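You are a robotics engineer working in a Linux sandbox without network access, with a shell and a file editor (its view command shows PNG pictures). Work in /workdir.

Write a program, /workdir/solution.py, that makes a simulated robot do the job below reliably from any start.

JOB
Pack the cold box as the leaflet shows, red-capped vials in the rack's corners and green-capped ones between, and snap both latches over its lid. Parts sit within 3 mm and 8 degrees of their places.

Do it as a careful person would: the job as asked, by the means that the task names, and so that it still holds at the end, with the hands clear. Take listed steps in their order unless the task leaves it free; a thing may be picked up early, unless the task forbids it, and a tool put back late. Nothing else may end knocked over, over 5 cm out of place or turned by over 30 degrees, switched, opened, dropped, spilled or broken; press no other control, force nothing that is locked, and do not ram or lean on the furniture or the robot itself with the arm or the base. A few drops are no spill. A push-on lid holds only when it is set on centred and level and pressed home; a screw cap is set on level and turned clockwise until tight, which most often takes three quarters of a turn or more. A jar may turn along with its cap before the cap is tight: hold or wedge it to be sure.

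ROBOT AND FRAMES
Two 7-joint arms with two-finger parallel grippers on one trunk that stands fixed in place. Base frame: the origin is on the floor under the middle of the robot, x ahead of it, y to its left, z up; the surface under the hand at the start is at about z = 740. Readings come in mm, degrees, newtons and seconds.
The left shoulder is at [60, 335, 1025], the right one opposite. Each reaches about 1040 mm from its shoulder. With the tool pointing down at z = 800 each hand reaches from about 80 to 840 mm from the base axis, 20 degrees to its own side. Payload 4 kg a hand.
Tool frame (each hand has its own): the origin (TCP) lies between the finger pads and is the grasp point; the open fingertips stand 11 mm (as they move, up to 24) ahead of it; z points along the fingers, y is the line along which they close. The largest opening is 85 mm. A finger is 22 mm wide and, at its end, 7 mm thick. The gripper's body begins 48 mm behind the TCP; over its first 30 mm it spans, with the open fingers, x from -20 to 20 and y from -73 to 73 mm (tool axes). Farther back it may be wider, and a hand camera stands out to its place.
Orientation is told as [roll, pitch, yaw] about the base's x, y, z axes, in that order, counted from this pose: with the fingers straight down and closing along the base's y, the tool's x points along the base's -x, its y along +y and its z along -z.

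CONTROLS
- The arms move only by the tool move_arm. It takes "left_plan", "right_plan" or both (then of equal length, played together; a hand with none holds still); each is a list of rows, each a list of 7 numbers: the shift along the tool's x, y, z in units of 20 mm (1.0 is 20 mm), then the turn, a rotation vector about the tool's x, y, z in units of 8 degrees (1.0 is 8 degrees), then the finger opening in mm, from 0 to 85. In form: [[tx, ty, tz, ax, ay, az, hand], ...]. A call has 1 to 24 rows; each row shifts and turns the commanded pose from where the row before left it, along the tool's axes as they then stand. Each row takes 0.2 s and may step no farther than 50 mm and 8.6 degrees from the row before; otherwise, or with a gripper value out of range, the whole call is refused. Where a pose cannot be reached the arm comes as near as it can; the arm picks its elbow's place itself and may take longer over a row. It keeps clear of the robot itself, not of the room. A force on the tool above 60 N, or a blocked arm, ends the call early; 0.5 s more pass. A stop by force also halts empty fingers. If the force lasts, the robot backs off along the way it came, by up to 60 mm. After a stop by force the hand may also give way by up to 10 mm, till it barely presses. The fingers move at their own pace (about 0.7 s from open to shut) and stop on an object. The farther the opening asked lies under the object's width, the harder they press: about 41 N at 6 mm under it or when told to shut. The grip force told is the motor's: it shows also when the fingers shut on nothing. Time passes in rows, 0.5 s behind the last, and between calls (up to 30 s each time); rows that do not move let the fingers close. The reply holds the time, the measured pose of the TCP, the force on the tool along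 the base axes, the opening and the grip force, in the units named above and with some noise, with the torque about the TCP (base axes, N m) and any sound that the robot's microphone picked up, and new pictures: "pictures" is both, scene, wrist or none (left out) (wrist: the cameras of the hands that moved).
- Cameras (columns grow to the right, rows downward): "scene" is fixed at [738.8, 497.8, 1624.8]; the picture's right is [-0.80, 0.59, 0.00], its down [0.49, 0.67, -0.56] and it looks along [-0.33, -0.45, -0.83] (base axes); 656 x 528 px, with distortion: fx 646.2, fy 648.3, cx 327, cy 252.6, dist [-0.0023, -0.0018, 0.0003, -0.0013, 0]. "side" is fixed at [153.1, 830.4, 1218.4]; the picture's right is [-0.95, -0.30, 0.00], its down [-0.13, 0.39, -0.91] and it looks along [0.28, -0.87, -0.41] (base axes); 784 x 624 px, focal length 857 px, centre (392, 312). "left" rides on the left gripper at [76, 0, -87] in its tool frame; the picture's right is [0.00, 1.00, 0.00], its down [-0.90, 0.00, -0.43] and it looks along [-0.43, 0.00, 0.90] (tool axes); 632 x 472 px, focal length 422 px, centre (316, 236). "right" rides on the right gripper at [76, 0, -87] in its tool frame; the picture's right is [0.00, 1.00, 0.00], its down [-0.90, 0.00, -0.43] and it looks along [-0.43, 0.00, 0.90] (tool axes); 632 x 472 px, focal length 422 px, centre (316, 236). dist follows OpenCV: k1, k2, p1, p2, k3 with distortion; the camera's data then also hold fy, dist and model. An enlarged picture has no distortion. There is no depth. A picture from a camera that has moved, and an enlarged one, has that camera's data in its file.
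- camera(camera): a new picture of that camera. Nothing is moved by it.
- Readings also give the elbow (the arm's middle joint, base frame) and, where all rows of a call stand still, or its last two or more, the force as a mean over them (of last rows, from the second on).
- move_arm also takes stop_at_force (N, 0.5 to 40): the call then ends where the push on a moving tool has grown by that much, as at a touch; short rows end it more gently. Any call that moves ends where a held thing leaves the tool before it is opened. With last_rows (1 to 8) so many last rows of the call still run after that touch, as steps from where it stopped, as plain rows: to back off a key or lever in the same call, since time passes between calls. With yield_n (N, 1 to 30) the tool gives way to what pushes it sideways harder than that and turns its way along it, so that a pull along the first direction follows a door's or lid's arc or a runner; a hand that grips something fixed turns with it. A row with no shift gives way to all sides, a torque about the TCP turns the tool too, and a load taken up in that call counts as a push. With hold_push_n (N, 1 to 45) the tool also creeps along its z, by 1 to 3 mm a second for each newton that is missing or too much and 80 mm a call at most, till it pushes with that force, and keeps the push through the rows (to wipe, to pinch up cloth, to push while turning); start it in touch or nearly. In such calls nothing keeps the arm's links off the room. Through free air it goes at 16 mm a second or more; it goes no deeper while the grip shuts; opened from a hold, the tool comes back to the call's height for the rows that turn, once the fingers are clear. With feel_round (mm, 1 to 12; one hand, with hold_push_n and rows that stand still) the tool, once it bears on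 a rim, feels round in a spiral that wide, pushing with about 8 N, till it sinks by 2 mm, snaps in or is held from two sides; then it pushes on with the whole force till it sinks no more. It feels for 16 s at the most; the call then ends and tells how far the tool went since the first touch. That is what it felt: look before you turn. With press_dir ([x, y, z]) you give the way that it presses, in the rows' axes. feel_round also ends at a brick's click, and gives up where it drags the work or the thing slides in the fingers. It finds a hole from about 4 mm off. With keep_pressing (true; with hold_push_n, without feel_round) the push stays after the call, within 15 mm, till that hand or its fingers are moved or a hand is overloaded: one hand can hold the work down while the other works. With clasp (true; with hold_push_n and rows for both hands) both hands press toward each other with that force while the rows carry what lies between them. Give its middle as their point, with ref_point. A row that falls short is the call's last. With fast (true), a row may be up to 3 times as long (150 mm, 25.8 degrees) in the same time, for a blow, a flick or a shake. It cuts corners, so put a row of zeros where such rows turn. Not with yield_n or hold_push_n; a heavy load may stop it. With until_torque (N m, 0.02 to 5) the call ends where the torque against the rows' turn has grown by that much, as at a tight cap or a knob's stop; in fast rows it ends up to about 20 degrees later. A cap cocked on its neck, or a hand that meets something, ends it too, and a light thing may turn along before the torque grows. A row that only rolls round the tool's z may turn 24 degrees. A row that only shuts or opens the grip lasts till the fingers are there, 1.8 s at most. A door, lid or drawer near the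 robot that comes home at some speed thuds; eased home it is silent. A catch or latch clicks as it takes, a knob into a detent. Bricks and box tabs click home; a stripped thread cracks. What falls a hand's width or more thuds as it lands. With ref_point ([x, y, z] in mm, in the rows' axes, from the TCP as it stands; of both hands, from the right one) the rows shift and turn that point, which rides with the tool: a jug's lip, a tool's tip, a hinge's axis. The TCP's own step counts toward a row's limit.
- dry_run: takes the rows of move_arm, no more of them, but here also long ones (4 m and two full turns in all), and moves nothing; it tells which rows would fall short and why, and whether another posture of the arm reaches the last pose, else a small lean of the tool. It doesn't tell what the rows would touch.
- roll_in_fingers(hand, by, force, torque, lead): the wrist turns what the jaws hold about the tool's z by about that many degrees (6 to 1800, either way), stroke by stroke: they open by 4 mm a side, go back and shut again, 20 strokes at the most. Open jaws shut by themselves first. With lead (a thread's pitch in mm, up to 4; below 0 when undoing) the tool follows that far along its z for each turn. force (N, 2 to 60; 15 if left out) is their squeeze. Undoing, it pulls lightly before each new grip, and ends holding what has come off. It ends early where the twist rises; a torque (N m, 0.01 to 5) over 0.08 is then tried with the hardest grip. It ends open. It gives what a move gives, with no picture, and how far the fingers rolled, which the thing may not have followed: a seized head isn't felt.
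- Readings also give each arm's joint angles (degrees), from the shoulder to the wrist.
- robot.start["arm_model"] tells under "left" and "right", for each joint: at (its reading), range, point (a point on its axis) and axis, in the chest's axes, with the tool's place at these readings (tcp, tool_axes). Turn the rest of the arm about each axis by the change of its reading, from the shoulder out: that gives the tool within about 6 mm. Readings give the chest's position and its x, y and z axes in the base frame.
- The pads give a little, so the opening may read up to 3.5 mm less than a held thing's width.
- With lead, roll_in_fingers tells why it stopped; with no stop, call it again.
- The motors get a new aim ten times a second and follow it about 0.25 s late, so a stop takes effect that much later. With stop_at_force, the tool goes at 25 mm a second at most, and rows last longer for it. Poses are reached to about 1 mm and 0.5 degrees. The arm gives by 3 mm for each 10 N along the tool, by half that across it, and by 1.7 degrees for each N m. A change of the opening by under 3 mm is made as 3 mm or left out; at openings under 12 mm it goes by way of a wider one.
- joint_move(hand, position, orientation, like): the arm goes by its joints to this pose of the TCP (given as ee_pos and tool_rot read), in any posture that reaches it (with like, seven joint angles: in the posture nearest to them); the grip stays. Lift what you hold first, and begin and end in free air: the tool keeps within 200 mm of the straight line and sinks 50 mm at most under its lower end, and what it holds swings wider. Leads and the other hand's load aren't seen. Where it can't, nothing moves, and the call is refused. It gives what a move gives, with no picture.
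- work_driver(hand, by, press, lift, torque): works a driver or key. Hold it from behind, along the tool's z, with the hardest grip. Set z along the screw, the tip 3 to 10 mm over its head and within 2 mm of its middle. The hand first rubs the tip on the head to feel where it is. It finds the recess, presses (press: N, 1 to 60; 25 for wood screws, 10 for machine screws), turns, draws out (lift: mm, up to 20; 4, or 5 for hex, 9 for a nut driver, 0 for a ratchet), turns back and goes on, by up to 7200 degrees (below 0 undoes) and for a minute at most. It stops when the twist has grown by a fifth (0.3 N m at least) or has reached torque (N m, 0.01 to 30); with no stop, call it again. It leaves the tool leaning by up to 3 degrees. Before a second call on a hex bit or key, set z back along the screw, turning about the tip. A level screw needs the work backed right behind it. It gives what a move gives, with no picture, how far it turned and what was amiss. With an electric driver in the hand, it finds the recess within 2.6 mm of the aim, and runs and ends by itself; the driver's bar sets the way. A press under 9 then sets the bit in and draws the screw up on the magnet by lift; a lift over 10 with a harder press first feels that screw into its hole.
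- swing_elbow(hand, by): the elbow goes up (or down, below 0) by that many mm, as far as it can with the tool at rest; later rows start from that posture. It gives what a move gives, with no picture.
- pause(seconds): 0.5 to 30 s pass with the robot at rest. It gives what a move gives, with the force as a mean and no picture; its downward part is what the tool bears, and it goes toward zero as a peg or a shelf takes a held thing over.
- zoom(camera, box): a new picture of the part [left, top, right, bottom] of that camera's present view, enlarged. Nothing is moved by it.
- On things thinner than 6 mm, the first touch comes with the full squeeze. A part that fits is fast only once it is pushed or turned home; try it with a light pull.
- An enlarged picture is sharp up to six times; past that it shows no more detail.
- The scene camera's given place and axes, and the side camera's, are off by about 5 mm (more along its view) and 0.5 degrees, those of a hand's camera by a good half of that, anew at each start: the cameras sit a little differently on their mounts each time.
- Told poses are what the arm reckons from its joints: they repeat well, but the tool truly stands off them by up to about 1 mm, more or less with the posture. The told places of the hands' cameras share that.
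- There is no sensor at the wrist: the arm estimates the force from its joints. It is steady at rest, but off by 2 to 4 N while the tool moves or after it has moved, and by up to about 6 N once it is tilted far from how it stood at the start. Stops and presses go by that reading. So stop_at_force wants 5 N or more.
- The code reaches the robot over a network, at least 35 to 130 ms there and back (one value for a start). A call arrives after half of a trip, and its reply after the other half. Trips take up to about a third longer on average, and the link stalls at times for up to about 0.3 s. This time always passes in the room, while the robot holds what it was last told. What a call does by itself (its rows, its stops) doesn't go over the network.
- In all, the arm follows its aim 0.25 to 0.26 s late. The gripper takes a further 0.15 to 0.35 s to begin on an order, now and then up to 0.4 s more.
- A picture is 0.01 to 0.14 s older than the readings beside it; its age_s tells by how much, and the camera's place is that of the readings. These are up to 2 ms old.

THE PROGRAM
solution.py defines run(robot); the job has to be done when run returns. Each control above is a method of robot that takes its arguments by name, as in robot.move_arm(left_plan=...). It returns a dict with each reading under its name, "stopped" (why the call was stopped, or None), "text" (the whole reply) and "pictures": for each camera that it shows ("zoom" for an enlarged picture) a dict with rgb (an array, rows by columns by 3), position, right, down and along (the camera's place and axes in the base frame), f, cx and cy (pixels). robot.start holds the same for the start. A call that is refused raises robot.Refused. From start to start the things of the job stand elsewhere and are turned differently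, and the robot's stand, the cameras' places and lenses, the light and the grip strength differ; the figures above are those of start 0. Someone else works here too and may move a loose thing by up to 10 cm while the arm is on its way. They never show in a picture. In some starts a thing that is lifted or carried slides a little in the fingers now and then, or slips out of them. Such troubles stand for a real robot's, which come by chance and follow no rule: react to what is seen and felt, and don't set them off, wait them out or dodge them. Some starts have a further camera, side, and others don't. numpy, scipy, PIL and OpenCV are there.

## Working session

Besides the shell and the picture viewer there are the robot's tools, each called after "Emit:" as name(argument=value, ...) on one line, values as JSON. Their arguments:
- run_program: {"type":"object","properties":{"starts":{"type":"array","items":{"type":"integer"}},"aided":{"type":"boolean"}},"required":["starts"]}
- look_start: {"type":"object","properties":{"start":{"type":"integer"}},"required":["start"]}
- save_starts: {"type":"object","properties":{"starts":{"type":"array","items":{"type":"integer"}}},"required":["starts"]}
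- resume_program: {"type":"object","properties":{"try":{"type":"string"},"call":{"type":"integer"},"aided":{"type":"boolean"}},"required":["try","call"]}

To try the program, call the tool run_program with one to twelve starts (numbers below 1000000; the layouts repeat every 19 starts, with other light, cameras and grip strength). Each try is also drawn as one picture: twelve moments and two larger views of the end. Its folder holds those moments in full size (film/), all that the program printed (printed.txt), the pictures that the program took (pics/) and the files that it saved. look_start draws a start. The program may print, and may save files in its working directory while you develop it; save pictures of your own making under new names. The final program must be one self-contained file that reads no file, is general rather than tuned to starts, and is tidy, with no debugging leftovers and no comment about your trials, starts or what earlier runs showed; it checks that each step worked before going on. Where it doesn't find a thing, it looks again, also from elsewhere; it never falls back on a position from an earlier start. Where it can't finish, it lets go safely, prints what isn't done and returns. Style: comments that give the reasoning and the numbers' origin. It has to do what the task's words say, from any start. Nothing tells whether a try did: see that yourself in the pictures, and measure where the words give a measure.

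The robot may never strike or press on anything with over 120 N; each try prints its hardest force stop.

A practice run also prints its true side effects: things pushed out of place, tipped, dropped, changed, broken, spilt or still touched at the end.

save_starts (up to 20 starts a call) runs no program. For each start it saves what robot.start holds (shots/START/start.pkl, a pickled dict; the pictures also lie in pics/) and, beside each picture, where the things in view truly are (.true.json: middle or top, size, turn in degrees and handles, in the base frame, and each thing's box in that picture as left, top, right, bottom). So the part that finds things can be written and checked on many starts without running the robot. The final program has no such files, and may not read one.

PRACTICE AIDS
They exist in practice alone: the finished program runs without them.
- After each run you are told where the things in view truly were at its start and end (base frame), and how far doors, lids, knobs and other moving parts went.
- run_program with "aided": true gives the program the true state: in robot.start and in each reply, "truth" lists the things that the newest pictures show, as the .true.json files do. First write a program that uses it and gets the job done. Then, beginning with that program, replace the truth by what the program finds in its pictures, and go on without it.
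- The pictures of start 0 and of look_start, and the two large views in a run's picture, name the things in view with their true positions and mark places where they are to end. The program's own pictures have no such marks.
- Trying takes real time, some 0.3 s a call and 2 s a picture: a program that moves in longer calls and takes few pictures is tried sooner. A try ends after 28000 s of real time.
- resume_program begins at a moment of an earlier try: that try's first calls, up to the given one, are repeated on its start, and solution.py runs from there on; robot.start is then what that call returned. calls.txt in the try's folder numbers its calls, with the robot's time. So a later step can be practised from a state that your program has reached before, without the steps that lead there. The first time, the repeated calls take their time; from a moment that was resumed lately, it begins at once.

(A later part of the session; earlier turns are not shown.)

Emit:
resume_program(try="027_start116", call=441)

```text
start 116: the program ran to its end; ended at 734 s after 2 calls; force stops 0; side effects: none; picture: runs/029_start116/film.png
truly, at the start (base frame, mm): blue cold box middle [475.0, -70.0, 805.0], turned -90.0 degrees; coolant pack middle [338.0, 269.0, 782.0], turned 0.0 degrees; coolant pack middle [338.0, 216.0, 782.0], turned 0.0 degrees; coolant pack middle [338.0, 163.0, 782.0], turned 0.0 degrees; coolant pack middle [338.0, 110.0, 782.0], turned 0.0 degrees; white vial rack middle [317.0, -71.0, 780.0], turned -90.0 degrees; red-capped vial middle [348.0, -155.0, 767.0], turned -140.0 degrees; green-capped vial middle [348.0, 15.0, 767.0], turned -140.0 degrees; red-capped vial middle [349.0, -200.0, 767.0], turned -100.0 degrees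; green-capped vial middle [348.0, 60.0, 767.0], turned -100.0 degrees; green-capped vial middle [303.0, 14.0, 767.0], turned -60.0 degrees; red-capped vial middle [303.0, -156.0, 767.0], turned -60.0 degrees; green-capped vial middle [303.0, 59.0, 767.0], turned -20.0 degrees; red-capped vial middle [298.0, -220.0, 767.0], turned 65.0 degrees; grey inner cover middle [491.0, 231.0, 754.0], turned 65.0 degrees; yellow temperature logger middle [309.0, -385.0, 756.0], turned -44.0 degrees
truly, at the end (base frame, mm): blue cold box middle [475.0, -70.0, 805.0], turned -90.0 degrees; coolant pack middle [476.0, -124.0, 798.0], turned 0.0 degrees; coolant pack middle [422.0, -71.0, 798.0], turned -90.0 degrees; coolant pack middle [529.0, -70.0, 798.0], turned 90.0 degrees; coolant pack middle [476.0, -17.0, 798.0], turned -180.0 degrees; white vial rack middle [476.0, -69.0, 796.0], turned -90.0 degrees; red-capped vial middle [501.0, -44.0, 787.0], turned -79.0 degrees; green-capped vial middle [502.0, -69.0, 787.0], turned -98.0 degrees; red-capped vial middle [451.0, -45.0, 787.0], turned -56.0 degrees; green-capped vial middle [476.0, -44.0, 787.0], turned 35.0 degrees; green-capped vial middle [452.0, -69.0, 787.0], turned 29.0 degrees; red-capped vial middle [451.0, -94.0, 787.0], turned -107.0 degrees; green-capped vial middle [476.0, -94.0, 787.0], turned -21.0 degrees; red-capped vial middle [502.0, -94.0, 787.0], turned 108.0 degrees; grey inner cover middle [476.0, -70.0, 841.0], turned 90.0 degrees; yellow temperature logger middle [475.0, -69.0, 847.0], turned -89.0 degrees
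```

```bash
cd /workdir; cp solution_final_candidate.py solution.py; md5sum solution.py runs/027_start112/solution.py; python3 -c "
import cv2,numpy as np
cv2.imwrite('/tmp/chk.png',np.hstack([cv2.imread(f'runs/{d}/check.png') for d in ('028_start113','029_start116')]))"; grep -c -E "DBG|imwrite|open\(" solution.py
```

```text
8e0125c6cf7c466b5255d2ff37ba426a  solution.py
8e0125c6cf7c466b5255d2ff37ba426a  runs/027_start112/solution.py
0
```

View /tmp/chk.png

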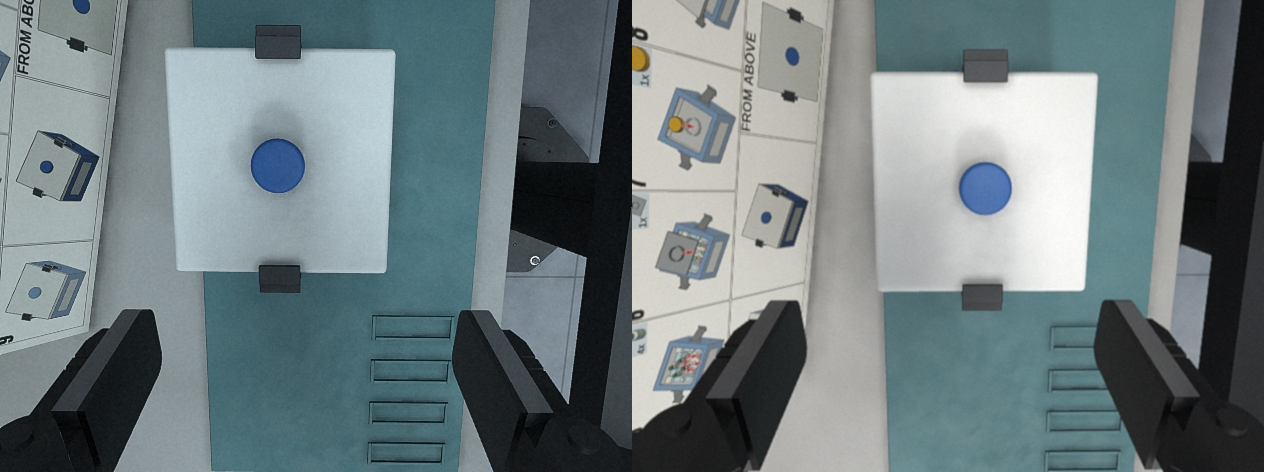

